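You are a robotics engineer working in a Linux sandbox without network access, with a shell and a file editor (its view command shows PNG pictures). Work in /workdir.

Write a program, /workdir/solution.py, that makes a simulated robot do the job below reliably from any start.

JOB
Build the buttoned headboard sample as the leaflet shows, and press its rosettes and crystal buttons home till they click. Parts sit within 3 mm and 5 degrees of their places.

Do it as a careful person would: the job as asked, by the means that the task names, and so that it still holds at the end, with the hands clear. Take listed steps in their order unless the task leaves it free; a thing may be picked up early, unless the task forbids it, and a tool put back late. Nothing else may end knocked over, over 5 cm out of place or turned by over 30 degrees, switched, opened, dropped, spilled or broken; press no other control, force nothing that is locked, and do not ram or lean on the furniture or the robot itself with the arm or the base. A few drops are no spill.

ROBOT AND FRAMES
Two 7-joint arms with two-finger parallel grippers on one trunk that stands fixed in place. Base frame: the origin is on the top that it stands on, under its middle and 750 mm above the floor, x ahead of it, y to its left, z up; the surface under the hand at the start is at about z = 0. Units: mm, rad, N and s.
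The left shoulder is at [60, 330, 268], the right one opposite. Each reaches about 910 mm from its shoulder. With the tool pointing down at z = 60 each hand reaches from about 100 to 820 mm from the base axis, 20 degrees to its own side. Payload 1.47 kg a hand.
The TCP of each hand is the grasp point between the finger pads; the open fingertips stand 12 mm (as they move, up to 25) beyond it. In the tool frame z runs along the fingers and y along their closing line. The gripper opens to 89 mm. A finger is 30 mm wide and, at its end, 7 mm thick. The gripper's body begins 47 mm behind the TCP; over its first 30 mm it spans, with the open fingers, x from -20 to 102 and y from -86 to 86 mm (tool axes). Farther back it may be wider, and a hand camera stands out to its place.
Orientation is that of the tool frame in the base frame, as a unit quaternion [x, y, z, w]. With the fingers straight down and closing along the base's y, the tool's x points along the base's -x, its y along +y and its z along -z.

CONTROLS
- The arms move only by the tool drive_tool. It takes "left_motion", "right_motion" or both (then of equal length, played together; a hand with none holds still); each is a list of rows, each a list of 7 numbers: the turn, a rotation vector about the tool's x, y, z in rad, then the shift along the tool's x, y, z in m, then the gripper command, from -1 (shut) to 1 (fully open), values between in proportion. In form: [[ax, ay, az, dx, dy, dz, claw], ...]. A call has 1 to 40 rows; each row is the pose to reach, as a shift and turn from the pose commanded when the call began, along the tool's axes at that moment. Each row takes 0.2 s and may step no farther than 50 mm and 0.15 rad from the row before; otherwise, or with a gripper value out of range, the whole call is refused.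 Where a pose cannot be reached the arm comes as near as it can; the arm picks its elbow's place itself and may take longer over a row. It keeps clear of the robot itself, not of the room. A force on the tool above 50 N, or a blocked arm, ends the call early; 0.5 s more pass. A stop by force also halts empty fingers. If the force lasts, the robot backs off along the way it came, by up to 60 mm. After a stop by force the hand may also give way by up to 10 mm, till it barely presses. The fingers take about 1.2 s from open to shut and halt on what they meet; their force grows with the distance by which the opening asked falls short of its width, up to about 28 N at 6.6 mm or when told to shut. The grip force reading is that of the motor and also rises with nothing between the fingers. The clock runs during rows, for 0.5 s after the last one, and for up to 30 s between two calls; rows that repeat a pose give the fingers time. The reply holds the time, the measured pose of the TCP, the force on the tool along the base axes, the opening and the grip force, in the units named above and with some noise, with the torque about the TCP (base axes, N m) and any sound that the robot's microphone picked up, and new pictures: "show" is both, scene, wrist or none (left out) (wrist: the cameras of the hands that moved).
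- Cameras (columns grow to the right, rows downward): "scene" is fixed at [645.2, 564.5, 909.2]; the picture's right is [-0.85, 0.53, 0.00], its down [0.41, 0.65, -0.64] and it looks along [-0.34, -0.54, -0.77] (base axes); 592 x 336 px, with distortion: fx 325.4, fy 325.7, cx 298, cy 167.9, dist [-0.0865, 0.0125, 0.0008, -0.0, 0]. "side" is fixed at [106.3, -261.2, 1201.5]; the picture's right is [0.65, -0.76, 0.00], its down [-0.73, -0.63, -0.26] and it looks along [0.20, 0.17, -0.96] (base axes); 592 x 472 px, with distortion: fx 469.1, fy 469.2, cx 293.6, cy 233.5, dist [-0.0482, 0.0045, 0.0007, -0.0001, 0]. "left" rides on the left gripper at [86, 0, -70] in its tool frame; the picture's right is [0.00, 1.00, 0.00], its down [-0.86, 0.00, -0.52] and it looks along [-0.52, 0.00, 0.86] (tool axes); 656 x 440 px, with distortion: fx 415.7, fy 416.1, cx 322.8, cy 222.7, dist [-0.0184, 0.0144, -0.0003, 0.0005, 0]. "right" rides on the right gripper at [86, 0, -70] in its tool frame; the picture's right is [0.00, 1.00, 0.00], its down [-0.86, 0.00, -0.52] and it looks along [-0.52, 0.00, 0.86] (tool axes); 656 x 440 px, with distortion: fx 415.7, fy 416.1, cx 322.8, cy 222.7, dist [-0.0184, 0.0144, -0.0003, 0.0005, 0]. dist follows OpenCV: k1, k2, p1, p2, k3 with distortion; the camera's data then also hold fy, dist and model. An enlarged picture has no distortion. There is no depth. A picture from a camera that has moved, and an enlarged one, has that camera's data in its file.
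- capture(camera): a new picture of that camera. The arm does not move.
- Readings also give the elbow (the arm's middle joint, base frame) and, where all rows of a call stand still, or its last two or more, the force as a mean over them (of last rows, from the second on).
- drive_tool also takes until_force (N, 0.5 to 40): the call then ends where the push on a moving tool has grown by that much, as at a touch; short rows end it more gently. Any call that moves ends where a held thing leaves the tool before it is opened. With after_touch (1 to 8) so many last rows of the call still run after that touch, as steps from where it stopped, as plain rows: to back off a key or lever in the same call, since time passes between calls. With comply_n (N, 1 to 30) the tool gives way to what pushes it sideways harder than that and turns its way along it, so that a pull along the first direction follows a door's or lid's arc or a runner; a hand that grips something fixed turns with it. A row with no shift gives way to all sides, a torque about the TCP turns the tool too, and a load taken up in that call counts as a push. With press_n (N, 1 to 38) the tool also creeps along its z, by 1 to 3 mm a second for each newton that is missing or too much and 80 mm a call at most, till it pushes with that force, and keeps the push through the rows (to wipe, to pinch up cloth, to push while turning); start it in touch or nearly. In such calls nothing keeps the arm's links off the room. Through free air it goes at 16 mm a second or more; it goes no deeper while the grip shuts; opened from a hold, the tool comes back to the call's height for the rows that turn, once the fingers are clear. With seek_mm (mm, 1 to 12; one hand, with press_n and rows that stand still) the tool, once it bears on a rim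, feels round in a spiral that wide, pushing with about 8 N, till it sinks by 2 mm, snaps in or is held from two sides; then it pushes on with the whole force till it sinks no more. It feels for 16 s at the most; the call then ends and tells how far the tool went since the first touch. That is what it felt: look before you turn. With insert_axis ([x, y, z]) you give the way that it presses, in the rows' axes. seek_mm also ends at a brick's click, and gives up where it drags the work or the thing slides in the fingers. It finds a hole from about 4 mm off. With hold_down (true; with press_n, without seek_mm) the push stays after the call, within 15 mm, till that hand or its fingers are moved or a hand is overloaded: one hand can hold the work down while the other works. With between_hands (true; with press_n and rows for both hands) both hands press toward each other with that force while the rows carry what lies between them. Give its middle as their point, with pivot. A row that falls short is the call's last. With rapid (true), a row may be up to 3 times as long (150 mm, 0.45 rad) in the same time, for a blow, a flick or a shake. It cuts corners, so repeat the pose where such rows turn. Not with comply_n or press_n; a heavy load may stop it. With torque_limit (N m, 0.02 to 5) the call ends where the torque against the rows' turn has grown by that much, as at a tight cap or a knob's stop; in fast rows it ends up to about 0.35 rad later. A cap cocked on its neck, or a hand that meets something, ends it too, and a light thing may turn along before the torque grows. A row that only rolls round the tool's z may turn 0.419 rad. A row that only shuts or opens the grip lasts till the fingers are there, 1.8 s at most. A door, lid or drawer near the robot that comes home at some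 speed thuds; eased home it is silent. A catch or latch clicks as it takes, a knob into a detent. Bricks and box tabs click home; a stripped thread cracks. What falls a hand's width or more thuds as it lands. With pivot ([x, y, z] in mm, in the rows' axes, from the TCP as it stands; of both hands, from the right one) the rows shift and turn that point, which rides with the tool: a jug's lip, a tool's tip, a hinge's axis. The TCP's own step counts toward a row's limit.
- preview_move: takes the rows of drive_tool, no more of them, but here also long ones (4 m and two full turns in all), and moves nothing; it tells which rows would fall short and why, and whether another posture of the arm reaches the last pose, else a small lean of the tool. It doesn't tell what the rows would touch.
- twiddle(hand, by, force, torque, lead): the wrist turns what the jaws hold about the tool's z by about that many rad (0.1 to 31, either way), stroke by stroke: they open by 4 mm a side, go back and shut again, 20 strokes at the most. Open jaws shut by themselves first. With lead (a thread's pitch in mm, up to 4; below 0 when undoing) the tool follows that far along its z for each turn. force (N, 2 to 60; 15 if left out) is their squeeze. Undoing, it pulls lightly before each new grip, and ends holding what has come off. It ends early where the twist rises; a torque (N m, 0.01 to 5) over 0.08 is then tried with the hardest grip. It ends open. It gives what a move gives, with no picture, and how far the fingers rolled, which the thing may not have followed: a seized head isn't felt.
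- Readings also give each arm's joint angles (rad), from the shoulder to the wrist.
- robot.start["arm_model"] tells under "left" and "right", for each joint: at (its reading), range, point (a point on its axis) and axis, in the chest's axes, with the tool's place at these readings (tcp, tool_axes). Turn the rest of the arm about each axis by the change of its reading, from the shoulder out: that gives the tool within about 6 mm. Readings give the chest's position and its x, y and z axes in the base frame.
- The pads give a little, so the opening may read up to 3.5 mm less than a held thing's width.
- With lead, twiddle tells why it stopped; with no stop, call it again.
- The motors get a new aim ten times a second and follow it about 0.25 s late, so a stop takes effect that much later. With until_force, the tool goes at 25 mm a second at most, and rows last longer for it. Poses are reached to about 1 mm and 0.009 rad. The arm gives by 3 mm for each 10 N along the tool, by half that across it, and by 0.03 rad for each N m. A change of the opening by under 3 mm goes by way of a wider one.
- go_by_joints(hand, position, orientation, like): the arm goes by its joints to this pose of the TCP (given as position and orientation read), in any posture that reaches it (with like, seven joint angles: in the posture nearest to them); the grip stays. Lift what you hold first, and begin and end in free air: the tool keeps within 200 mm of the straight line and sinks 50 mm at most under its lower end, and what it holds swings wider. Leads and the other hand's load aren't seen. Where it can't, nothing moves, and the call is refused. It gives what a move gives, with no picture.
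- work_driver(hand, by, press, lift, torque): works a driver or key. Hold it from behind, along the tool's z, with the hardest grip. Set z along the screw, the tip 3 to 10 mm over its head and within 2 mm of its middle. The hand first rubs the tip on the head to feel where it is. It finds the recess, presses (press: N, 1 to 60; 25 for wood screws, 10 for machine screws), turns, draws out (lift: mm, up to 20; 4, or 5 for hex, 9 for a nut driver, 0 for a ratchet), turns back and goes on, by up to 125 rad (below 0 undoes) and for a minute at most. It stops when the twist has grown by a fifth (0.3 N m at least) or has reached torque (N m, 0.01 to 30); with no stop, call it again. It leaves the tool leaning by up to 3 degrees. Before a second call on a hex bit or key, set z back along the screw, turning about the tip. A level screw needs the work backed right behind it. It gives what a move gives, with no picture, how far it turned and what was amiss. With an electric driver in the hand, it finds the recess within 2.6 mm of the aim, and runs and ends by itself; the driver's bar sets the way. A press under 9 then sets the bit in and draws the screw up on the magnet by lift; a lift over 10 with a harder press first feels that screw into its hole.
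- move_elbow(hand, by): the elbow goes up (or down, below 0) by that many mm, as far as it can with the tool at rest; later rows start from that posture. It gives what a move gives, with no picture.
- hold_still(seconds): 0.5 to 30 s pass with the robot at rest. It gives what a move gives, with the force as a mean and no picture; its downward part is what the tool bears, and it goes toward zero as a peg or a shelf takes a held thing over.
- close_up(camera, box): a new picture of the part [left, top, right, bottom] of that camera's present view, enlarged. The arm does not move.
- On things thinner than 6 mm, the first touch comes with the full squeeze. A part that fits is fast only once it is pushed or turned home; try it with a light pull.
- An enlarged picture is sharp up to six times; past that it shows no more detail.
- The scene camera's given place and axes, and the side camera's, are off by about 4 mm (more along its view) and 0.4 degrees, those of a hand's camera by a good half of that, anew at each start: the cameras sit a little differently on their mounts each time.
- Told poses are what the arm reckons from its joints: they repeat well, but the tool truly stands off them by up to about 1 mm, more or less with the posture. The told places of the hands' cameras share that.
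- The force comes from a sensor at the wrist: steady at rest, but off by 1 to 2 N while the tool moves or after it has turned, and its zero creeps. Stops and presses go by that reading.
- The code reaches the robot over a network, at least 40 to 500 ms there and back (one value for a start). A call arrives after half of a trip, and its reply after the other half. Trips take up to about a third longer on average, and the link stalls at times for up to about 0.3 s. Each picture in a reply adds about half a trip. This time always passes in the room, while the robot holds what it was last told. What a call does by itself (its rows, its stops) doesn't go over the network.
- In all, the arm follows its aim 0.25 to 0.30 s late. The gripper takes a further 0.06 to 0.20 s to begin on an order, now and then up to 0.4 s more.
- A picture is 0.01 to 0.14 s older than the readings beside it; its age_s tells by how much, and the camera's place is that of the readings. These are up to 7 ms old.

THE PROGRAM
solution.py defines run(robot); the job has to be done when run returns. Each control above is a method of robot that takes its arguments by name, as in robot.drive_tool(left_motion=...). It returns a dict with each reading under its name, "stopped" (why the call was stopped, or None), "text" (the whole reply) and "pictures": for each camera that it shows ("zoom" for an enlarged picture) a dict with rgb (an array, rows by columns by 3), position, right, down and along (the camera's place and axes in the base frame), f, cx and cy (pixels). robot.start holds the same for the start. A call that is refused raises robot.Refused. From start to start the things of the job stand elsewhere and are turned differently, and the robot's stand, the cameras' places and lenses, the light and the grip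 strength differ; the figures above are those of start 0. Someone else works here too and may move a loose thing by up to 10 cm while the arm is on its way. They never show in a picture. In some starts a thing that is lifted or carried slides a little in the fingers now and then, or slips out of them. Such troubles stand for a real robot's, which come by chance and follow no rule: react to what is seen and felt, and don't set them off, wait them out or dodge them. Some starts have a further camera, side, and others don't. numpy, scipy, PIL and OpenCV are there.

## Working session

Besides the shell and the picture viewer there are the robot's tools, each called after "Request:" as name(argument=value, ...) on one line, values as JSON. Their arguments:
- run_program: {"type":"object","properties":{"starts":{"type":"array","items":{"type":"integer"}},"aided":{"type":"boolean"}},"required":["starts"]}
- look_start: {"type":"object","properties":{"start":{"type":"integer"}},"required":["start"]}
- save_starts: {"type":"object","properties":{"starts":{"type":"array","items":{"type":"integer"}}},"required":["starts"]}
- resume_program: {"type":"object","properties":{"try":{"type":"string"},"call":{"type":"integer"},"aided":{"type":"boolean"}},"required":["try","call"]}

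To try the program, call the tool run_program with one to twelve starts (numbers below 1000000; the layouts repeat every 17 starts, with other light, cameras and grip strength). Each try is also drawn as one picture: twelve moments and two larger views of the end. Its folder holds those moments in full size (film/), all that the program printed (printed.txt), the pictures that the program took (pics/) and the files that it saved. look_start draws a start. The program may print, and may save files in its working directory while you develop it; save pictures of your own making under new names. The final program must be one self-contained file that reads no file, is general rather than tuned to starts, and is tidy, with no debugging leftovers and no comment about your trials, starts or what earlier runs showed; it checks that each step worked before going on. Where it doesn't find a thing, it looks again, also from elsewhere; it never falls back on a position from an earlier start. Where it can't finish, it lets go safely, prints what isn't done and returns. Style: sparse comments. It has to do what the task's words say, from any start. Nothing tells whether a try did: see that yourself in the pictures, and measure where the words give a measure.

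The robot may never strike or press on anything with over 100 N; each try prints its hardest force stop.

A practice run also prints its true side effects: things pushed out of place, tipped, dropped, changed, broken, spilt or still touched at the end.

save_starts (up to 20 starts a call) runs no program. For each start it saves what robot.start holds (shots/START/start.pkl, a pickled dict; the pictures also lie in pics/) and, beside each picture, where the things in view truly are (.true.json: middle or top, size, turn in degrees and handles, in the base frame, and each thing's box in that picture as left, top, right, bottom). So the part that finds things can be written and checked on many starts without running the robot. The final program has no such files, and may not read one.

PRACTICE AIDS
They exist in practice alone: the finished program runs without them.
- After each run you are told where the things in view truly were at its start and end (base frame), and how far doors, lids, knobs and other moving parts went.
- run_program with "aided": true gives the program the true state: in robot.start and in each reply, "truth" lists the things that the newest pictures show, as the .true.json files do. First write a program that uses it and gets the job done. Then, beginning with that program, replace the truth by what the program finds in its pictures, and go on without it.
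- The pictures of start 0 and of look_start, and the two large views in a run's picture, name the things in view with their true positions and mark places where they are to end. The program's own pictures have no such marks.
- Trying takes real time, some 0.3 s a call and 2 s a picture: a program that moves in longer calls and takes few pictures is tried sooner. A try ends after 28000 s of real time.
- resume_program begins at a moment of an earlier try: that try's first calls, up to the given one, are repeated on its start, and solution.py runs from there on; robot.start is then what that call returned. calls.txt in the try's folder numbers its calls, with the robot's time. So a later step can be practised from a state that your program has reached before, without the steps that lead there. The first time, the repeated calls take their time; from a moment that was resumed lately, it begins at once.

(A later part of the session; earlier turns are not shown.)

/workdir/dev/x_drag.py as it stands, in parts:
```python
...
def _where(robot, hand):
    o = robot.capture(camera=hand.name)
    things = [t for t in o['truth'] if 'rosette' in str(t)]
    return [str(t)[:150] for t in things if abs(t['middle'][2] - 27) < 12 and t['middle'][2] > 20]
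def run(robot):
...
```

```bash
cd /workdir; sed -i "s/t\['middle'\]/t['centre']/g" dev/x_drag.py; bash dev/build.sh dev/debug.py dev/x_drag.py; cat dev/debug.py; cat dev/src/i_hand.py
```

```text
# ---- dev only
import pickle, sys
np.set_printoptions(precision=1, suppress=True, linewidth=200)
_state = {'calls': 0, 'clock': 0}
_fits = []
_out = open('trace.txt', 'w'); _print = print
def print(*a):
    _print(*a, file=_out); _out.flush()
def trace(*a):
    print(f"[{_state['calls']}]", *a)
class _Spy:
    def __init__(s, r): s.r = r; s.start = r.start; s.Refused = r.Refused
    def __getattr__(s, n):
        def f(**kw):
            o = getattr(s.r, n)(**kw); _state['calls'] += 1; _state['reply'] = o
            if o.get('heard'): trace('HEARD', o['heard'])
            st = o.get('stopped')
            if st and 'seek_mm' not in kw and ('until_force' not in kw or 'as much as was asked' not in st): trace('STOPPED', n, st[:200])
            return o
        return f
_look = Hand.look
def _looked(hand):
    v = _look(hand); v.id = _state['calls']; o = _state['reply']; p = dict(o['pictures'][hand.name])
    p['rgb'] = cv2.imencode('.jpg', v.rgb[..., ::-1], [cv2.IMWRITE_JPEG_QUALITY, 97, cv2.IMWRITE_JPEG_SAMPLING_FACTOR, cv2.IMWRITE_JPEG_SAMPLING_FACTOR_444])[1]
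    p['white'] = v.white
    _views[v.id] = (hand.name, p, hand.opening, o.get('truth')); _offsets[hand.name] = hand.offset
    return v
_views, _offsets = {}, {}
Hand.look = _looked
_fit = fit
def fit(views, parts, span, others=(), frame=None, search=True):
    out = _fit(views, parts, span, others, frame, search)
    who = sys._getframe(1).f_code.co_name
    if who not in ('confirm', 'find_leaflet', 'calibrate', 'find_board'):
        _fits.append((_state['calls'], who, [v.id for v in views], [(p.kind, p.T.copy()) for p in parts], span, [(p.kind, p.T.copy()) for p in others], frame, out))
    return out
_run = run
def run(robot):
    import time; t0 = time.process_time()
    try:
        _run(_Spy(robot)); print('cpu %.0f' % (time.process_time() - t0))
    finally:
        pickle.dump((_views, _offsets, _fits), open('log.pkl', 'wb'))
# ---------------------------------------------------------------- moving a hand

class Setback(Exception):
    """A step went otherwise than it should; `lost` is a part that has to be looked for, where it last was."""

    def __init__(self, text, lost=None):
        super().__init__(text)
        self.lost = lost


class Hand:
    """One arm and its gripper; `load` is the part that it holds, in the tool's axes, and `width` its thickness."""

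    def __init__(self, robot, name, sounds):
        self.robot, self.name, self.sounds = robot, name, sounds
        self.arm = Arm(robot.start['arm_model'][name], robot.start['chest position'])
        self.side = np.sign(self.arm.shoulder[1])
        self.offset, self.balance = np.eye(4), WhiteBalance()
        self.balance.learn(robot.start['pictures'][name]['rgb'])
        self.claw, self.load, self.width, self.parked = 1.0, None, 0, False
        self.read(robot.start)

    def read(self, reply):
        def get(key):
            return np.array(reply[f'{self.name}_{key}'], float)

        self.T = pose(get('position'), Rotation.from_quat(get('orientation')).as_matrix())
        self.joints, self.force, self.opening = get('joint angles'), get('ft_force'), float(get('opening'))
        self.stopped = reply.get('stopped')
        self.torque = get('ft_torque') * 1000  #dbg
        self.sounds += [sound for sound in ('pop', 'snap') if sound in str(reply.get('heard', ''))]
        if self.load and self.opening < max(self.width - 6, 0.3 * self.width):
            lost, self.load = self.held, None
            raise Setback(f'the {lost.kind} slipped out', lost)

    @property
    def held(self):
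        return Part(self.load.kind, self.T @ self.load.T)

    @property
    def points(self):
        """Points all over the hand and its load, in the tool's axes."""
        load = [apply(self.load.T, self.load.shape.cloud)] if self.load else []
        return np.vstack([finger_points(round(self.opening))[::5], body_points(round(self.opening))] + load)

    def rows(self, poses, step):
        rows, last = [], self.T
        for T in poses:
            shift, turn = T[:3, 3] - last[:3, 3], turn_between(last, T)
            count = int(max(np.linalg.norm(shift) / step, np.linalg.norm(turn) / 0.1)) + 1
            for share in np.arange(1, count + 1) / count:
                row = pose(last[:3, 3] + share * shift, last[:3, :3] @ Rotation.from_rotvec(share * turn).as_matrix())
                rows.append(np.r_[turn_between(self.T, row), (inv(self.T) @ row)[:3, 3] / 1000, self.claw].tolist())
            last = T
        return rows

    def move(self, *poses, step=30.0, **options):
        """Goes straight from pose to pose; tells whether it was stopped."""
        rows = self.rows(poses, step)
        self.parked = False
        self.read(self.robot.drive_tool(**{f'{self.name}_motion': rows[:40]}, **options))
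        if len(rows) > 40 and not self.stopped:
            return self.move(poses[-1], step=step, **options)
        return bool(self.stopped)

    def reaches(self, *poses):
        reply = self.robot.preview_move(**{f'{self.name}_motion': self.rows(poses, 30)[:40]})
        'every row is in reach' in reply['text'] or trace('preview', reply['text'][:300])  #dbg
        return 'every row is in reach' in reply['text']

    def settle(self, T, within=0.5):
        for _ in range(4):
            if apart(self.T, T) < within and np.linalg.norm(turn_between(self.T, T)) < 0.008 * within:
                return
            self.move(pose(self.T[:3, 3] + 0.8 * (T[:3, 3] - self.T[:3, 3]), T[:3, :3]))

    def open_to(self, opening):
        claw = float(np.clip(2 * opening / FULL_OPENING - 1, -1, 1))
        if claw != self.claw:
            self.claw = claw
            self.move(self.T)

    def release(self):
        self.load = None
        self.open_to(self.width + 10)
        self.move(raised(self.T, 20), step=5)
        self.move(raised(self.T, 60))

    def lay_down(self):
        """Goes straight down till the load rests on what is there, and lets go."""
        drop = min(self.held.lowest + 1.5, lowest_finger(self.T, self.width) - 1.5)
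        self.move(raised(self.T, -drop), step=max(2, drop / 35), until_force=4)
        self.release()

    def look(self):
        picture = self.robot.capture(camera=self.name)['pictures'][self.name]
        if self.T[2, 3] > 280:
            self.balance.learn(picture['rgb'])
        return View(picture, self.balance.gains, self.offset, self.opening)

    def free_way(self, obstacles, start, end):
        """Whether the hand and its load stay clear while the joints turn evenly from one posture to the other."""
        count = int(np.abs(end - start).max() / 0.1) + 3
        _, _, axes, places = self.arm.joints_at(np.linspace(start, end, count))
        if places[:, 2].min() < min(places[0, 2], places[-1, 2]) - 40:
            return False
        for things, margin in ((obstacles, 25), (COLUMNS, 15)):
            gaps = [things.gap(apply(pose(p, R), self.points)) for p, R in zip(places, axes)]
            if min(gaps) < min(gaps[0] - 3, gaps[-1] - 3, margin):
                return False
        return True

    def swing(self, T, posture):
        try:
            reply = self.robot.go_by_joints(hand=self.name, position=T[:3, 3].tolist(), like=posture.tolist(),
                                            orientation=Rotation.from_matrix(T[:3, :3]).as_quat().tolist())
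        except self.robot.Refused:
            self.refusals = getattr(self, 'refusals', 0) + 1; self.refusals < 30 and trace('refused', self.T[:3, 3], self.joints, T[:3, 3], posture)  #dbg
            return False
        self.parked = False
        self.read(reply)
        return not self.stopped

    def travel(self, obstacles, T, posture, stopovers=2):
        """Goes to T by the joints, over stops on the way if need be; tells whether it got there."""
        if self.free_way(obstacles, self.joints, posture) and self.swing(T, posture):
            return True
        middle = (self.joints + posture) / 2
        _, _, axes, place = (value[0] for value in self.arm.joints_at(middle[None]))
        halfway = [pose((*place[:2] + (ahead, 0), height), axes) for ahead, height in product((0, 90), (240, 320))]
        stops = [(U, self.arm.best_posture(U, like=posture)[0]) for U in halfway] + [stop[1:] for stop in self.lookouts]
        stops = [(U, q) for U, q in stops if q is not None and (not self.load or q[5] * self.joints[5] > 0)]
        for U, between in sorted(stops, key=lambda stop: np.abs(stop[1] - middle).sum())[:40]:
            if min(things.gap(apply(U, self.points)) for things in (obstacles, COLUMNS)) < 30:
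                continue
            if self.free_way(obstacles, self.joints, between) and self.free_way(obstacles, between, posture):
                trace('via', U[:3, 3])  #dbg
                if self.swing(U, between):
                    return self.swing(T, posture) or stopovers > 1 and self.travel(obstacles, T, posture, stopovers - 1)
        return False

    def lower(self, floor):
        """Lowers the load till the tool is at this height, giving way to chamfers; stops where it lands on a flat."""
        self.read(self.robot.hold_still(seconds=0.5))
        rest = self.force
        while self.T[2, 3] > floor + 0.7 and self.move(raised(self.T, floor - self.T[2, 3]), step=1.2, until_force=4):
            touch, push = self.T[2, 3], np.zeros(3)
            for _ in range(12):
                give = 0.6 * push[:2] / max(1, np.linalg.norm(push[:2]) / 1.4)
                self.move(*[flat(*give, -0.9) @ self.T] * 3)
                push = self.force - rest
                trace('      step %.1f' % (self.T[2, 3] - floor), self.T[:2, 3], push)  #dbg
                if push[2] > 5.5 or self.T[2, 3] < floor + 0.7:
                    return
                if self.T[2, 3] < touch - 2 and push[2] < 1.5:
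                    break
            else:
                return

    def bed(self, floor, outward):
        """Pushes a bar home that is on its dowels, bearing outward on them so that the laps clear each other."""
        for out, along in ((2, 0), (1.5, 1.2), (1, -2.4), (1.5, 1.2), (-3, 0)):
            lifted = raised(self.T, 2.5)
            aside = pose(out * outward + along * np.cross(outward, (0, 0, 1))) @ lifted
            self.move(lifted, aside, raised(aside, floor - aside[2, 3]), step=1, until_force=12)
            trace('   bed %.1f' % (self.T[2, 3] - floor), self.T[:2, 3] - lifted[:2, 3], self.force, self.stopped)  #dbg
            if self.T[2, 3] < floor + 2.5:
                return True
        return False

    def effort(self, p):
        """How hard a place is to work at: far from this arm's shoulder, or near the other's."""
        own, other = (np.linalg.norm(p[:2] - self.arm.shoulder[:2] * (1, side)) for side in (1, -1))
        return (max(0, own - 580) / 90) ** 2 + (max(0, 290 - other) / 60) ** 2

    def station(self, bearing, distance, turn, height=300.0):
        """A pose given from the shoulder, with angles counted away from the other arm."""
        bearing, turn = self.side * np.radians([bearing, turn])
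        return pose((*self.arm.shoulder[:2] + distance * rz(bearing)[:2, 0], height), downward(bearing + turn))

    @cached_property
    def lookouts(self):
        """Easy places high over the table, as (strain, pose, posture)."""
        poses = [self.station(*place) for place in product(range(-75, 106, 15), (300, 380, 460), range(30, 360, 30))]
        stops = [(*self.arm.best_posture(T), T) for T in poses if T[0, 3] < 520]
        return [(strain, T, posture) for posture, strain, T in stops if strain < 1]
```

```bash
cd /workdir; cat dev/src/b_parts.py dev/src/c_hand_shape.py dev/src/h_plan.py
```

```text
# ---------------------------------------------------------------- the parts

@dataclass
class Shape:
    """A thing in its own axes (origin under its middle): convex solids, rims (x, y, z, radius) and creases."""
    solids: tuple = ()
    rims: tuple = ()
    creases: tuple = ()

    @cached_property
    def points(self):
        return np.vstack(self.solids)

    @cached_property
    def size(self):
        return np.ptp(self.points, axis=0)

    @cached_property
    def bounds(self):
        """For each solid its box's middle, half size and the radius of its upright edges."""
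        halves = [np.ptp(solid, axis=0) / 2 for solid in self.solids]
        return [(solid.min(0) + half, half, half[0] * (len(solid) >= 48)) for solid, half in zip(self.solids, halves)]

    @cached_property
    def cloud(self):
        cuts = [lattice(zip(middle - half, middle + half), 12) for middle, half, radius in self.bounds if not radius]
        return np.vstack(cuts or [self.points[::2]])


def round_crease(r, z, facing):
    """Points on a circular edge, its directions there, and which way (outward, upward) the surface faces."""
    points = ring(r, z, n=24 if r < 8 else 48)
    return np.stack([points, points * (1, 1, 0) @ rz(PI / 2).T / r, ring(*facing, n=len(points))])


def crystal_cut(girdle, star, table, apex):
    """The same for the edges between a crystal's facets."""
    a, b, c = ring(*girdle, n=12), ring(*star, n=24)[1::2], ring(*table, n=12)
    before = np.roll(b, 1, 0)
    edges = [(a, np.roll(a, 1, 0), 3), (a, b, 3), (a, before, 3), (b, before, 4), (c, b, 1), (c, before, 1),
             (c, np.roll(c, 1, 0), 2), (c, (0, 0, apex), 1)]
    marks = [(p + (q - p) * (k + 0.7) / (n + 0.4), q - p) for p, q, n in edges for k in range(n)]
    points, along = (np.vstack(column) for column in zip(*marks))
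    return np.stack([points, unit(along), unit(points - (0, 0, 28))])


BOARD_TOP, FRAME_TOP, DOWEL_TOP, PAD_TOP, PAD_DIMPLE, BUTTON_HEAD = 18.0, 36.0, 47.0, 43.0, 19.3, 40.25
DOWELS = list(product((-99.0, 99.0), (-129.0, 129.0)))
SOCKETS = list(product((38.0, -38.0), (-84.75, -28.25, 28.25, 84.75)))
PAD = Shape((np.vstack([slab(163, 56, 0), slab(161, 56, 15.2), slab(161, 53, 17.5), slab(156, 41, 22.5),
                        slab(146, 32, 25)]),),
            ((-38, 0, PAD_DIMPLE, 4.65), (38, 0, PAD_DIMPLE, 4.65)))
BUTTON = (turned((7.5, 31), (15, 37), (15, 43.5), (10.3, 47.4), (4.9, 49.6)), turned((2.9, 0), (2.9, 31)))
SHAPES = {
    'board': Shape((slab(230, 290, 1, BOARD_TOP),), tuple((x, y, BOARD_TOP, 3.5) for x, y in SOCKETS)),
    'dowel': Shape((turned((4, BOARD_TOP), (4, DOWEL_TOP - 3), (2.5, DOWEL_TOP)),)),
    'stile': Shape((slab(230, 32, 0, 9), slab(166, 32, 9, 18)), ((-99, 0, 9, 5), (99, 0, 9, 5))),
    'rail': Shape((slab(290, 32, 9, 18), slab(226, 32, 0, 9)), ((-129, 0, 18, 5), (129, 0, 18, 5))),
    'rosette': Shape((turned((14, 0), (14, 12.5), (13.6, 14), (11, 14.8), (2, 18)),),
                     ((0, 0, 14, 13.6), (0, 0, 14.8, 11), (0, 0, 13.6, 9)),
                     (round_crease(14, 0, (0.7, -0.7)), round_crease(4.3, 0, (0, -1)))),
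    'pink pad': PAD,
    'teal pad': PAD,
    'button': Shape(BUTTON, ((0, 0, 43.5, 15), (0, 0, 43.5, 13.8))),
    'crystal': Shape(BUTTON, ((0, 0, 43.5, 15),),
                     (crystal_cut((14.3, 43.3), (10.5, 47.4), (5, 49.6), 50.2), round_crease(15, 37, (0.9, -0.43)),
                      round_crease(2.9, 0, (0, -1)))),
    'holder': Shape((slab(350, 40, 1, 26.5),), tuple((44 * i - 154, 0, 26.5, 4) for i in range(8))),
    'leaflet': Shape((box((0, 3), (-210, 210), (0, 310)),)),
    'arm base': Shape((turned((66, 0), (66, 330)), box((-125, -40), (-16, 16), (20, 60)))),
    'mast foot': Shape((turned((46, 0), (46, 102)), box((-130, 71), (-26, 26), (102, 122)))),
    'mast': Shape((turned((24, 0), (24, 700)),)),
    'wall': Shape((box((0, 300), (-2000, 2000), (-100, 1500)),)),
}
BARS, ROUND = ('stile', 'rail'), ('rosette', 'button')


@dataclass(eq=False)
class Part:
    kind: str
    T: np.ndarray
    score: float = 0.0
    studied: bool = False

    @property
    def shape(self):
        return SHAPES[self.kind]

    @property
    def middle(self):
        return apply(self.T, (0, 0, BUTTON_HEAD if self.shape.solids is BUTTON else self.shape.size[2] / 2))

    @property
    def frame(self):
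        return pose(self.middle, self.T[:3, :3])

    @property
    def lean(self):
        return np.arccos(np.clip(self.T[2, 2], -1, 1))

    @property
    def upper_side(self):
        """Which of a long part's sides is up, in quarter turns from its top."""
        return 0 if self.kind in ROUND else round(np.arctan2(*self.T[2, 1:3]) * 2 / PI)

    @property
    def lowest(self):
        return apply(self.T, self.shape.points)[:, 2].min()

    def moved(self, middle, turn=np.eye(3)):
        return Part(self.kind, pose(middle, turn) @ pose(-self.middle) @ self.T, self.score, self.studied)


# Where each part belongs in the board's axes, in the leaflet's order.
SEATS = ([Part('stile', flat(0, y, BOARD_TOP)) for y in (129, -129)]
         + [Part('rail', flat(x, 0, BOARD_TOP, PI / 2)) for x in (99, -99)]
         + [Part('rosette', flat(x, y, FRAME_TOP)) for x, y in DOWELS]
         + [Part('pink pad', flat(0, y, BOARD_TOP)) for y in (84.75, -84.75)]
         + [Part('teal pad', flat(0, y, BOARD_TOP)) for y in (28.25, -28.25)]
         + [Part('button', flat(x, y, 6)) for x, y in SOCKETS])
ROBOT = [Part('arm base', flat(60, 330)), Part('arm base', flat(60, -330)), Part('mast foot', flat(0, 0)),
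         Part('mast', pose((0, 0, 120), ry(-0.33)))]


# ---------------------------------------------------------------- the hand's shape, and room for it

MOUNT = pose((85.7, 0, -70.26), square_up([(0, 1, 0), (-0.856, 0, -0.517), (-0.517, 0, 0.856)]))
FULL_OPENING, FINGER_HALF = 89.0, 15.5


def fingertip(opening):
    """How far the fingertips stand beyond the TCP; they swing on links 55 mm long."""
    return np.sqrt(55.0 ** 2 - (opening / 2 - 9.0) ** 2) - 30.0


def finger_blocks(opening, layers=((FINGER_HALF, 7.5, 0, 50), (9, 15, 9, 55))):
    tip = fingertip(opening)
    return [((-half, half), (side * opening / 2, side * (opening / 2 + thick)), (tip - top, tip - low))
            for side in (-1, 1) for half, thick, low, top in layers]


@lru_cache(None)
def finger_points(opening):
    return np.vstack([lattice(block, 8) for block in finger_blocks(opening)])


@lru_cache(None)
def body_points(opening):
    blocks = finger_blocks(opening, ((17, 26, 46, 70),)) + [
        ((-20, 20), (-60, 60), (-77, -47)), ((-36, 36), (-52, 52), (-150, -77)), ((62, 103), (-23, 23), (-100, -59))]
    wrist = turned((45, -130), (58, -170), (58, -230), (58, -290))[::2]
    return np.vstack([lattice(block, 24) for block in blocks] + [wrist])


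class Obstacles:
    def __init__(self, parts):
        solids = [(inv(part.T @ pose(middle)), half, radius)
                  for part in parts for middle, half, radius in part.shape.bounds]
        self.into, self.half, self.radius = (np.array(column) for column in zip(*solids))

    def distances(self, points, which):
        into, radius = self.into[which], self.radius[which, None]
        out = np.abs(points @ into[:, :3, :3].transpose(0, 2, 1) + into[:, None, :3, 3]) - self.half[which, None]
        x, y, z = out[..., 0] + radius, out[..., 1] + radius, out[..., 2]
        side = np.hypot(np.maximum(x, 0), np.maximum(y, 0)) + np.minimum(np.maximum(x, y), 0) - radius
        return np.hypot(np.maximum(side, 0), np.maximum(z, 0)) + np.minimum(np.maximum(side, z), 0)

    def gap(self, points):
        """How near the points come to any obstacle; 40 mm counts as far."""
        middle = points.mean(0)
        near = self.distances(middle[None], slice(None))[:, 0] < np.linalg.norm(points - middle, axis=1).max() + 40
        return self.distances(points, near).min(initial=40.0)

    def hand_gap(self, T, opening):
        """Room for the hand at T; its body needs more of it than the fingers do."""
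        body = apply(T, body_points(opening))
        return min(self.gap(apply(T, finger_points(opening))), self.gap(body) - 3, body[:, 2].min() - 8)


def lowered(part, obstacles):
    """The part, brought straight down on what lies under it."""
    while min(part.lowest, obstacles.gap(apply(part.T, part.shape.cloud))) > 3:
        part = part.moved(part.middle - (0, 0, 3))
    return part


COLUMNS = Obstacles(ROBOT)
# The robot keeps balls round a hand (x, y, z, radius) off upright rods in its body (x, y, foot, top, radius).
BALLS = np.array([(0, 21, 13, 37), (0, -21, 13, 37), (0, 61, -52, 30), (0, -61, -52, 30), (0, 0, -135, 48)])
RODS = np.array([(77, 330, 54, 76, 49), (77, -330, 54, 76, 49), (68, 330, 119, 293, 45), (68, -330, 119, 293, 45),
                 (0, 0, 45, 45, 38)])


def leeway(*poses):
    """How far the hand stays from where the robot would stop it."""
    x, y, z = np.stack([apply(T, BALLS[:, :3]) for T in poses]).T[..., None]
    away = np.linalg.norm([x - RODS[:, 0], y - RODS[:, 1], z - np.clip(z, RODS[:, 2], RODS[:, 3])], axis=0)
    return (away - BALLS[:, 3, None, None] - RODS[:, 4]).min()


# ---------------------------------------------------------------- choosing grasps

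TRAVEL_HEIGHT, STEEPEST, STAND_OFF = 160.0, 1.2, pose((0, 0, -90))
BITES = {'stile': (15, 8.5), 'rail': (15, 8.5), 'rosette': (14, 9), 'pink pad': (15,), 'teal pad': (15,),
         'button': (5.5,)}
# Where a fallen part can be held (height along its axis, width), and how it can be laid down (lean, cost).
HOLDS = {'button': ((BUTTON_HEAD, 30), (10, 6)), 'rosette': ((7, 28),)}
RESTS = {'button': ((0, 0.5), (1.24, 0), (1.4, 0.3), (1.57, 3), (2.57, 9)),
         'rosette': ((0, 0), (0.4, 0.3), (1.35, 5.5), (1.55, 5), (PI, 14))}
# Ways to push, with shut fingers or with one finger's edge: (opening, turn, the TCP's offset to the side).
PUSHERS = [(0, turn, 0) for turn in (-PI / 2, PI / 2, 0, PI)] + list(product((85,), (0, PI), (-47, 47)))
# How high the fingers must stay at a seat, and how far over it a part begins to go in.
SURFACE = {'stile': BOARD_TOP, 'rail': BOARD_TOP, 'rosette': FRAME_TOP, 'pink pad': FRAME_TOP, 'teal pad': PAD_TOP - 2,
           'button': PAD_TOP}
ENTRY = {'stile': 29, 'rail': 20, 'rosette': 11, 'pink pad': 18, 'teal pad': 23, 'button': 33}


@dataclass
class Plan:
    """How a hand takes a part; `grip` is the part's pose in the tool's axes."""
    hand: object
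    part: Part
    grip: np.ndarray
    width: int
    opening: float
    posture: np.ndarray
    cost: float


@dataclass
class Sweep:
    """How a hand shifts a part by `way`, with the tool at `start`; it `drags` if the fingertips bear on its top."""
    hand: object
    start: np.ndarray
    way: np.ndarray
    drags: bool
    opening: float
    posture: np.ndarray


def clear_of_robot(T):
    """The pose, moved up and away from the nearest of the robot's columns till the hand has room to swing."""
    column = min(ROBOT[:3], key=lambda part: apart(part.T, T)).T
    for _ in range(10):
        if apart(column, T) > 300 or leeway(T) > 35 and COLUMNS.hand_gap(T, 44) > 16:
            break
        T = pose((*10 * (T - column)[:2, 3] / apart(column, T), 6)) @ T
    return T


def way_out(T):
    """From a grasp: up, back along the fingers, and on to the height of travel."""
    lifted = raised(T, 30)
    backed = lifted @ pose((0, 0, -50))
    return [T, lifted, backed, clear_of_robot(raised(backed, max(0, TRAVEL_HEIGHT - backed[2, 3])))]


def slant(T):
    return np.arccos(np.clip(-T[2, 2], -1, 1))


def lowest_finger(T, *openings):
    return min(apply(T, finger_points(round(opening)))[:, 2].min() for opening in openings)


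def plain_grips(part):
    """Ways to hold a part from its upper side, as (awkwardness, the tool's pose in the part's axes, width)."""
    _, width, height = np.round(part.shape.size)
    frame = pose((0, 0, height / 2)) @ rolled(-part.upper_side * PI / 2)
    width, height = (height, width) if part.upper_side % 2 else (width, height)
    spins, shifts, tilts, rolls = (0, PI), np.arange(-45, 46, 15), np.arange(-3, 4) * 0.15, (0,)
    if part.kind in ROUND:
        spins, shifts = np.arctan2(part.T[2, 1], part.T[2, 0]) + np.arange(24) * PI / 12, (0, -7, 7)
    elif part.studied:
        shifts = [shift for shift in range(-75, 76, 15) if abs(shift) < part.shape.size[0] / 2 - 20]
        rolls = (0, -0.2, 0.2)
    if part.kind == 'button':
        tilts = np.arange(-6, 7) * 0.15
    for spin, tilt, roll, shift, bite in product(spins, tilts, rolls, shifts, BITES[part.kind]):
        R, depth = rolled(roll)[:3, :3] @ downward(spin, tilt), bite - FINGER_HALF * abs(np.sin(tilt))
        if part.kind == 'button':
            tip = (0, 0, BUTTON_HEAD - height / 2) + R @ (shift, 0, bite + abs(tilt) * 2)
        elif part.kind != 'rosette':
            tip = (shift, 0, height / 2 - depth)
        elif depth > 7:
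            tip = (0, 0, height / 2 - depth) + shift * R[:, 0]
        else:
            continue
        tool = frame @ pose(tip - fingertip(width) * R[:, 2], R)
        if slant(part.T @ tool) < 1.0 and lowest_finger(part.T @ tool, width) > 1.5:
            off = abs(abs(shift) - 30 * bool(part.upper_side)) / (12 if part.kind in ROUND else 30)
            shallow = (BITES[part.kind][0] - bite) / 6
            yield 4 * abs(tilt) + 15 * abs(roll) + 1.5 * slant(part.T @ tool) + off + shallow, tool, width


def fallen_grips(part):
    """The same for a round part on its side or its head."""
    across, floor = np.arctan2(part.T[2, 1], part.T[2, 0]), min(part.lowest, 1) if part.lowest < 5 else part.lowest - 3
    spins, tilts = across + np.arange(24) * PI / 12, np.arange(-21, 21) * 0.15
    for spin, tilt, (height, width) in product(spins, tilts, HOLDS[part.kind]):
        R, on_stem = downward(spin, tilt), width < 10
        T = part.T @ pose(R=R)
        if slant(T) > STEEPEST or abs(T[2, 1]) > 0.55 or on_stem and abs(tilt) < 1.2:
            continue
        bite = 6 + 6 * np.cos(tilt) ** 3 if on_stem else 5.5
        for shift in (0, -3, 3, -6, 6, -9, 9):
            tool = pose((0, 0, height) + R @ (shift, 0, bite - fingertip(width)), R)
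            if lowest_finger(part.T @ tool, width, width + 16) > max(floor, 0) + 1.5:
                yield 1.7 * slant(T) ** 2 + 2 * abs(T[2, 1]) + abs(shift) / 9 + 0.5 * on_stem, tool, width
                break


def centred(kind, grip):
    """The grip once the closing fingers have squared the part up between them."""
    middle = Part(kind, grip).middle
    face = grip[1, :3] * (1, 1, 0) if kind in ROUND else np.round(grip[1, :3])
    turn = Rotation.from_rotvec(np.cross(grip[:3, :3] @ face / np.linalg.norm(face), (0, 1, 0))).as_matrix()
    return pose(middle * (1, 0, 1), turn) @ pose(-middle) @ grip


def cramped(gap):
    return np.inf if gap < 1.2 else 3 * max(0.0, 1 - gap / 9) ** 2


def crowding(*poses):
    room = leeway(*poses)
    return np.inf if room < -4 else 8 * ramp(room, 8, -2)


def is_barred(barred, hand, T):
    """Whether this hand has failed at about this pose."""
    return any(other is hand and apart(T, U) < 25 and np.linalg.norm(turn_between(T, U)) < 0.3 for other, U in barred)


def pick_room(obstacles, part, grip, width):
    """The cost of the lack of room for this grasp, and the opening to come in with."""
    way = way_out(part.T @ inv(grip))
    cost, opening = min((cramped(obstacles.hand_gap(way[0], width + more)) + cost, width + more)
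                        for more, cost in ((16, 0), (11, 0.3), (6, 1)))
    if np.isfinite(cost):
        steps = [raised(way[0], 15), way[1], way[2], way[3]]
        cost = max(cost, cramped(min(obstacles.hand_gap(T, opening) for T in steps)))
        cost += cramped(8 + min(obstacles.gap(apply(T @ grip, part.shape.cloud)) for T in steps[1:]))
    return cost, opening


def put_choice(arm, like, obstacles, grip, width, goals, limit=np.inf):
    """The cheapest of the goals (cost, pose) for a part held like this: (cost, pose, posture)."""
    best = (np.inf, None, None)
    for cost, goal in sorted(goals, key=lambda goal: goal[0]):
        if cost < min(best[0] - 0.3, limit):
            way = way_out(goal @ inv(grip))
            posture, strain = arm.best_posture(way[-1], way[0], like)
            if strain < 6 and cost + strain < best[0]:
                cost += strain + cramped(min(obstacles.hand_gap(T, width + 10) for T in way))
                best = min(best, (cost, goal, posture), key=lambda option: option[0])
    return best


def best_plan(hands, part, pick_obstacles, put_obstacles, goals, barred):
    """The cheapest way to bring the part to one of the poses that goals(grip, width) offers, or None."""
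    best, limit, fallen = None, 24, part.kind in ROUND and part.lean > 0.6
    for awkward, tool, width in sorted((fallen_grips if fallen else plain_grips)(part), key=lambda way: way[0]):
        if awkward > limit:
            break
        way, grip = way_out(part.T @ tool), inv(tool)
        awkward += crowding(*way[:3])
        offered = goals(grip, width) if awkward < limit else []
        for hand in (hand for hand in hands if offered and not is_barred(barred, hand, way[0])):
            failures = sum(other is hand and apart(way[0], T) < 25 for other, T in barred)
            posture, strain = hand.arm.best_posture(way[3], way[0])
            cost = awkward + strain + 0.3 * hand.parked + hand.effort(part.middle) / 2 + 1.2 * failures
            if strain > 6 or cost + min(goal[0] for goal in offered) > limit:
                continue
            room, opening = pick_room(pick_obstacles, part, grip, width)
            cost += room + put_choice(hand.arm, posture, put_obstacles, grip, width, offered, limit - cost - room)[0]
            if cost < limit:
                best, limit = Plan(hand, part, grip, width, opening, posture, cost), cost - 0.1
    return best


def ways_clear(part, obstacles):
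    """Level shifts for a hemmed-in part, as (heading, shift); first those that are free and end in the open."""
    cloud, ground, options = apply(raised(part.T, 2), part.shape.cloud), np.array([*part.middle[:2], part.lowest]), []
    headings, girdle, room = np.arange(180) * PI / 90, turned((28, 5), (42, 5)), min(obstacles.gap(cloud), 0)
    if part.kind not in ROUND:
        headings = yaw_of(part.T) + np.add.outer((0, PI), (0, -0.05, 0.05, -0.15, 0.15)).ravel()
        girdle = np.vstack([slab(*size, 5) for size in product((0, 40, 80, 120), part.shape.size[1] + (20, 48))])
    for heading, length in product(headings, range(40, 201, 20)) if room > -9 else ():
        way = length * rz(heading)[:, 0]
        hemmed = obstacles.distances(apply(flat(*ground + way, yaw_of(part.T)), girdle), slice(None)).min(0) < 1
        blocked = any(obstacles.gap(cloud + share * way) < room - 1.5 for share in np.linspace(0, 1, 15))
        if length == 40 or not blocked:
            cost = 20 * blocked + 10 * hemmed.mean() + length / 100 + max(0, unit(way) @ part.T[:3, 2])
            options.append((cost, heading, way))
    return [option[1:] for option in sorted(options, key=lambda option: option[0])]


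def best_sweep(hands, part, obstacles, barred):
    """How to shift a hemmed-in part, pushed from behind or else drawn along under the fingertips; or None."""
    cloud, ground = apply(part.T, part.shape.cloud), np.array([*part.middle[:2], part.lowest])
    top = cloud[:, 2].max()
    crown = pose((*cloud[cloud[:, 2] > top - 5, :2].mean(0), top - 6 + fingertip(0)))

    def roomy(poses, opening):
        return leeway(*poses) > 2 and all(obstacles.hand_gap(T, opening) > 2 for T in poses)

    @lru_cache(None)
    def from_behind(heading):
        behind, found = ((cloud - ground) @ rz(heading)[:, 0]).min() - 18, []
        heights = [z for z in (5, 11, 18, 22, 28) if z < top - ground[2] - 5]
        for z, (opening, turn, middle), aside in product(heights, PUSHERS, (0, -3, 3, -6, 6)):
            place = ground + rz(heading) @ (behind, middle + aside, z + fingertip(opening))
            start = pose(place, downward(heading + turn))
            if roomy(way_out(start), opening):
                found.append((False, opening, start))
        return sorted(found, key=lambda option: option[1])

    on_top = [crown @ pose(R=downward(yaw)) @ pose((aside, 0, 0))
              for aside, yaw in product((0, -5, 5, -10, 10), yaw_of(part.T) + np.arange(24) * PI / 12)]
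    tried = sum(apart(T, crown) < 15 for _, T in barred)
    from_above = [(True, 0, start) for start in on_top if tried < 2 and roomy(way_out(start), 0)]
    for heading, way in ways_clear(part, obstacles):
        for drags, opening, start in from_behind(heading) + from_above:
            course = [pose(share * way) @ start for share in np.linspace(1, 0, 15)]
            if roomy(course, opening):
                for hand in sorted(hands, key=lambda hand: hand.effort(ground)):
                    posture, strain = hand.arm.best_posture(way_out(start)[3], course[0])
                    if strain < 3 and not is_barred(barred, hand, start):
                        return Sweep(hand, start, way, drags, opening, posture)


def meetings(giver, taker, obstacles):
    """Where a hand can offer a bar or pad so that the other gets it by its top: (pose, posture, the taker's plan)."""
    load, options = giver.load, []
    _, width, height = np.round(load.shape.size)
    along = inv(load.T)[0, 3]
    shifts = [shift for shift in (along - 65, along + 65) if abs(shift) < max(70, abs(along))]
    grips = [inv(pose((shift, 0, height - 15 + fingertip(width)), downward(spin)))
             for shift, spin in product(shifts, (0, PI))]
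    for x, y, z, yaw, roll in product((300, 380), (-70, 0, 70), (240, 320), YAWS, np.arange(-4, 5) * PI / 8):
        part = Part(load.kind, flat(x, y, z, yaw) @ rolled(roll))
        offer = part.T @ inv(load.T)
        inward = (offer[1, 2] + part.T[1, 2]) * taker.side
        if offer[2, 2] > 0.2 or inward < 0.8 or obstacles.gap(apply(offer, giver.points)) < 35:
            continue
        posture, strain = giver.arm.best_posture(offer, like=giver.joints, slack=2)
        for grip in grips if strain < 4 else ():
            T = part.T @ inv(grip)
            own, more = taker.arm.best_posture(T @ STAND_OFF, T, EASY_WRIST, 2)
            if more < 4 and obstacles.hand_gap(T @ STAND_OFF, 89) > 25:
                plan = Plan(taker, part, grip, width, width + 26, own, strain + more - inward)
                options.append((offer, posture, plan))
    return sorted(options, key=lambda option: option[2].cost)


def release_height(kind, T, width):
    """How high over its seat a part is let go, if the tool is at T with the part home."""
    return max(SURFACE[kind] + 1 - lowest_finger(T, width), 2.5 if kind in ROUND else -1)


def seat_goals(board, seat):
    """A seat's poses that look alike; those are cheap in which the camera hangs over the board's inside."""
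    poses = [board.T @ seat.T @ flat(0, 0, 0, spin) for spin in (YAWS if seat.kind in ROUND else (0, PI))]
    inward = board.T[:2, 3] - poses[0][:2, 3]

    def goals(grip, width):
        release = release_height(seat.kind, poses[0] @ inv(grip), width)
        if slant(inv(grip)) > 0.8 or abs(inv(grip)[0, 3]) > 58 or release > ENTRY[seat.kind] - 3:
            return []
        if seat.kind not in ROUND:
            return [(0.0, T) for T in poses]
        return [(0.7 * abs(0.3 + (T @ inv(grip))[:2, 0] @ inward / 160) + 1.2 * max(0, release - 8), T) for T in poses]
    return goals


def rest_goals(hands, obstacles, kind, spots):
    """Poses on free spots of the table in which a part can be laid down, to be taken anew."""
    length, width, _ = SHAPES[kind].size
    ground, places = slab(length + 40, width + 60, 5, 30), {}
    for lean, cost in RESTS.get(kind, ((0, 0),)):
        options = []
        for (x, y), yaw in product(spots, YAWS):
            again = pose((x, y, 30), downward(yaw, -min(lean, 1.05) * (lean > 0.6)))
            room = min(obstacles.gap(apply(flat(x, y, 0, yaw), lattice(zip(ground.min(0), ground.max(0)), 20))),
                       obstacles.hand_gap(raised(again, 10), 44))
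            if room > 3:
                strains = sorted(min(hand.arm.best_posture(way_out(again)[-1], again)[1], 6) for hand in hands)
                options.append((cost + cramped(room / 2) + strains[0] + 0.15 * strains[1], flat(x, y, 0, yaw)))
        places[lean] = sorted(options, key=lambda option: option[0])[:30]

    def goals(grip, held):
        offered = []
        for lean, side in product(places, (-1, 1)):
            if kind in ROUND:
                lying = Part(kind, pose(R=ry(lean) @ rz(side * PI / 2 - np.arctan2(grip[1, 1], grip[1, 0]))))
            else:
                upper_side = Part(kind, pose(R=downward(0)) @ grip).upper_side
                lying = Part(kind, flat(0, 0, 0, PI * (side > 0)) @ rolled(upper_side * PI / 2))
            lying = lying.moved((0, 0, lying.middle[2] - lying.lowest))
            drop = max(0, 1.5 - lowest_finger(lying.T @ inv(grip), held))
            T = raised(lying.T, drop) @ inv(grip)
            if drop < 11 and slant(T) < STEEPEST and apply(T, body_points(44))[:, 2].min() > 10:
                offered += [(cost + 0.15 * drop + 1.5 * slant(T) ** 2, place @ T @ grip)
                            for cost, place in places[lean]]
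        return offered
    return goals
```

Request:
resume_program(try="035_start0", call=427, aided=true)

```text
start 0: the program ran to its end; ended at 1037 s after 64 calls; force stops 0; side effects: none; picture: runs/036_start0/film.png
truly, at the start (base frame, mm): plywood backboard middle [479.0, -83.0, 24.0], turned -89.0 degrees; short stile middle [442.0, -285.0, 9.0], turned -3.0 degrees; long rail middle [436.0, -424.0, 9.0], turned -1.0 degrees; short stile middle [427.0, -358.0, 9.0], turned 9.0 degrees; long rail middle [434.0, -528.0, 9.0], turned -171.0 degrees; pink velvet pad middle [347.0, 173.0, 13.0], turned -5.0 degrees; teal velvet pad middle [258.0, 198.0, 13.0], turned -2.0 degrees; teal velvet pad middle [444.0, 176.0, 13.0], turned -4.0 degrees; pink velvet pad middle [552.0, 171.0, 13.0], turned 2.0 degrees; corner rosette middle [367.0, 300.0, 9.0], turned -26.0 degrees; corner rosette middle [633.0, 211.0, 9.0], turned -122.0 degrees; corner rosette middle [450.0, 320.0, 9.0], turned 154.0 degrees; corner rosette middle [222.0, 374.0, 9.0], turned -35.0 degrees; crystal stud button middle [265.0, 74.0, 25.0], turned 54.0 degrees; crystal stud button middle [161.0, -13.0, 25.0], turned 102.0 degrees; crystal stud button middle [184.0, -280.0, 25.0], turned -139.0 degrees
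truly, at the end (base frame, mm): plywood backboard middle [479.0, -83.0, 24.0], turned -90.0 degrees; short stile middle [478.0, 46.0, 27.0], turned 1.0 degrees; long rail middle [379.0, -84.0, 27.0], turned 90.0 degrees; short stile middle [479.0, -213.0, 27.0], turned 0.0 degrees; long rail middle [578.0, -82.0, 27.0], turned -90.0 degrees; pink velvet pad middle [347.0, 173.0, 13.0], turned -5.0 degrees; teal velvet pad middle [258.0, 198.0, 13.0], turned -2.0 degrees; teal velvet pad middle [444.0, 176.0, 13.0], turned -4.0 degrees; pink velvet pad middle [552.0, 171.0, 13.0], turned 2.0 degrees; corner rosette middle [379.0, 45.0, 45.0], turned -56.0 degrees; corner rosette middle [546.0, -36.0, 27.0], turned -149.0 degrees; corner rosette middle [579.0, -211.0, 45.0], turned 35.0 degrees; corner rosette middle [372.0, -208.0, 51.0], turned 118.0 degrees; crystal stud button middle [265.0, 74.0, 25.0], turned 54.0 degrees; crystal stud button middle [161.0, -13.0, 25.0], turned 102.0 degrees; crystal stud button middle [184.0, -280.0, 25.0], turned -139.0 degrees
at [541.6  16.7  60.3] -0.007999925334894895 0.0
["{'name': 'corner rosette', 'centre': [547.0, 18.0, 27.0], 'size': [28.0, 28.0, 18.0], 'yaw': -151.0, 'tilt': 0, 'foot_top_z': [18.0, 36.0]}"]
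yaw 181.0
[-0. -1. -0.] [-1. -0. -0.]
opening 0 0.0 back 0 depth 2.5 touch True [542.3  16.6  60.3] tip 36.0 [-0.1 -0.2  0.1]
    0 [542.5  16.7  60.2] [-1.8  0.7  3.4]
    2 [543.1  15.6  60.2] [-3.7  3.8  9.1]
    4 [543.3  14.3  60.1] [-3.8  6.4 12.4]
    7 [545.   10.9  60.1] [-2.7  8.6 15.2]
    10 [544.5   6.6  60.3] [-0.1  9.1 17.7]
    15 [544.   -2.3  62.5] [ 2.7  4.9 20.9]
["{'name': 'corner rosette', 'centre': [547.0, 10.0, 27.0], 'size': [28.0, 28.0, 18.0], 'yaw': -150.0, 'tilt': 0, 'foot_top_z': [18.0, 36.0]}"]
opening 9 8.1 back 4.5 depth 1.5 touch True [542.8  10.   59.5] tip 34.7 [0.  0.2 0.6]
    0 [542.9  10.   59.4] [0.  0.1 2.4]
    2 [543.3   9.4  59.4] [-2.   3.4  6.6]
    4 [543.7   7.3  59.2] [-0.4  5.3  8.3]
    7 [543.7   2.6  59. ] [-0.1  5.3  8.8]
    10 [543.9   0.8  59.2] [-0.2  6.7 10.4]
    15 [543.6  -4.8  59. ] [ 0.2  7.  11.8]
["{'name': 'corner rosette', 'centre': [546.0, -7.0, 27.0], 'size': [28.0, 28.0, 18.0], 'yaw': -150.0, 'tilt': 0, 'foot_top_z': [18.0, 36.0]}"]
opening 40 40.0 back 5 depth 1.0 touch True [542.6 -22.3  58.1] tip 34.2 [0.2 0.3 0.6]
    0 [542.7 -22.5  58. ] [0.2 0.2 2.4]
    2 [542.5 -22.8  57.9] [0.7 2.  4.3]
    4 [543.1 -26.   57.9] [0.1 3.  4.9]
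    7 [543.  -28.5  58. ] [-0.1  3.8  6.3]
    10 [543.3 -32.   58.2] [0.3 4.3 7.3]
    15 [543.3 -36.5  57.7] [-0.6  6.4  9.8]
["{'name': 'corner rosette', 'centre': [546.0, -22.0, 27.0], 'size': [28.0, 28.0, 18.0], 'yaw': -149.0, 'tilt': 0, 'foot_top_z': [18.0, 36.0]}"]
opening 40 40.0 back 5 depth 0 touch True [541.6 -37.2  58. ] tip 34.1 [0.  0.2 0.9]
    0 [541.6 -37.3  58. ] [0.  0.1 0.5]
    2 [541.5 -38.7  58.4] [0.2 0.5 0.7]
    4 [542.1 -41.3  58.5] [0.4 1.3 2.7]
    7 [540.8 -43.6  58.5] [0.7 1.8 2.6]
    10 [542.3 -47.2  58.5] [-0.2  3.2  4.7]
    15 [541.5 -52.4  58.4] [0.8 2.5 4.2]
["{'name': 'corner rosette', 'centre': [546.0, -36.0, 27.0], 'size': [28.0, 28.0, 18.0], 'yaw': -149.0, 'tilt': 0, 'foot_top_z': [18.0, 36.0]}"]
```

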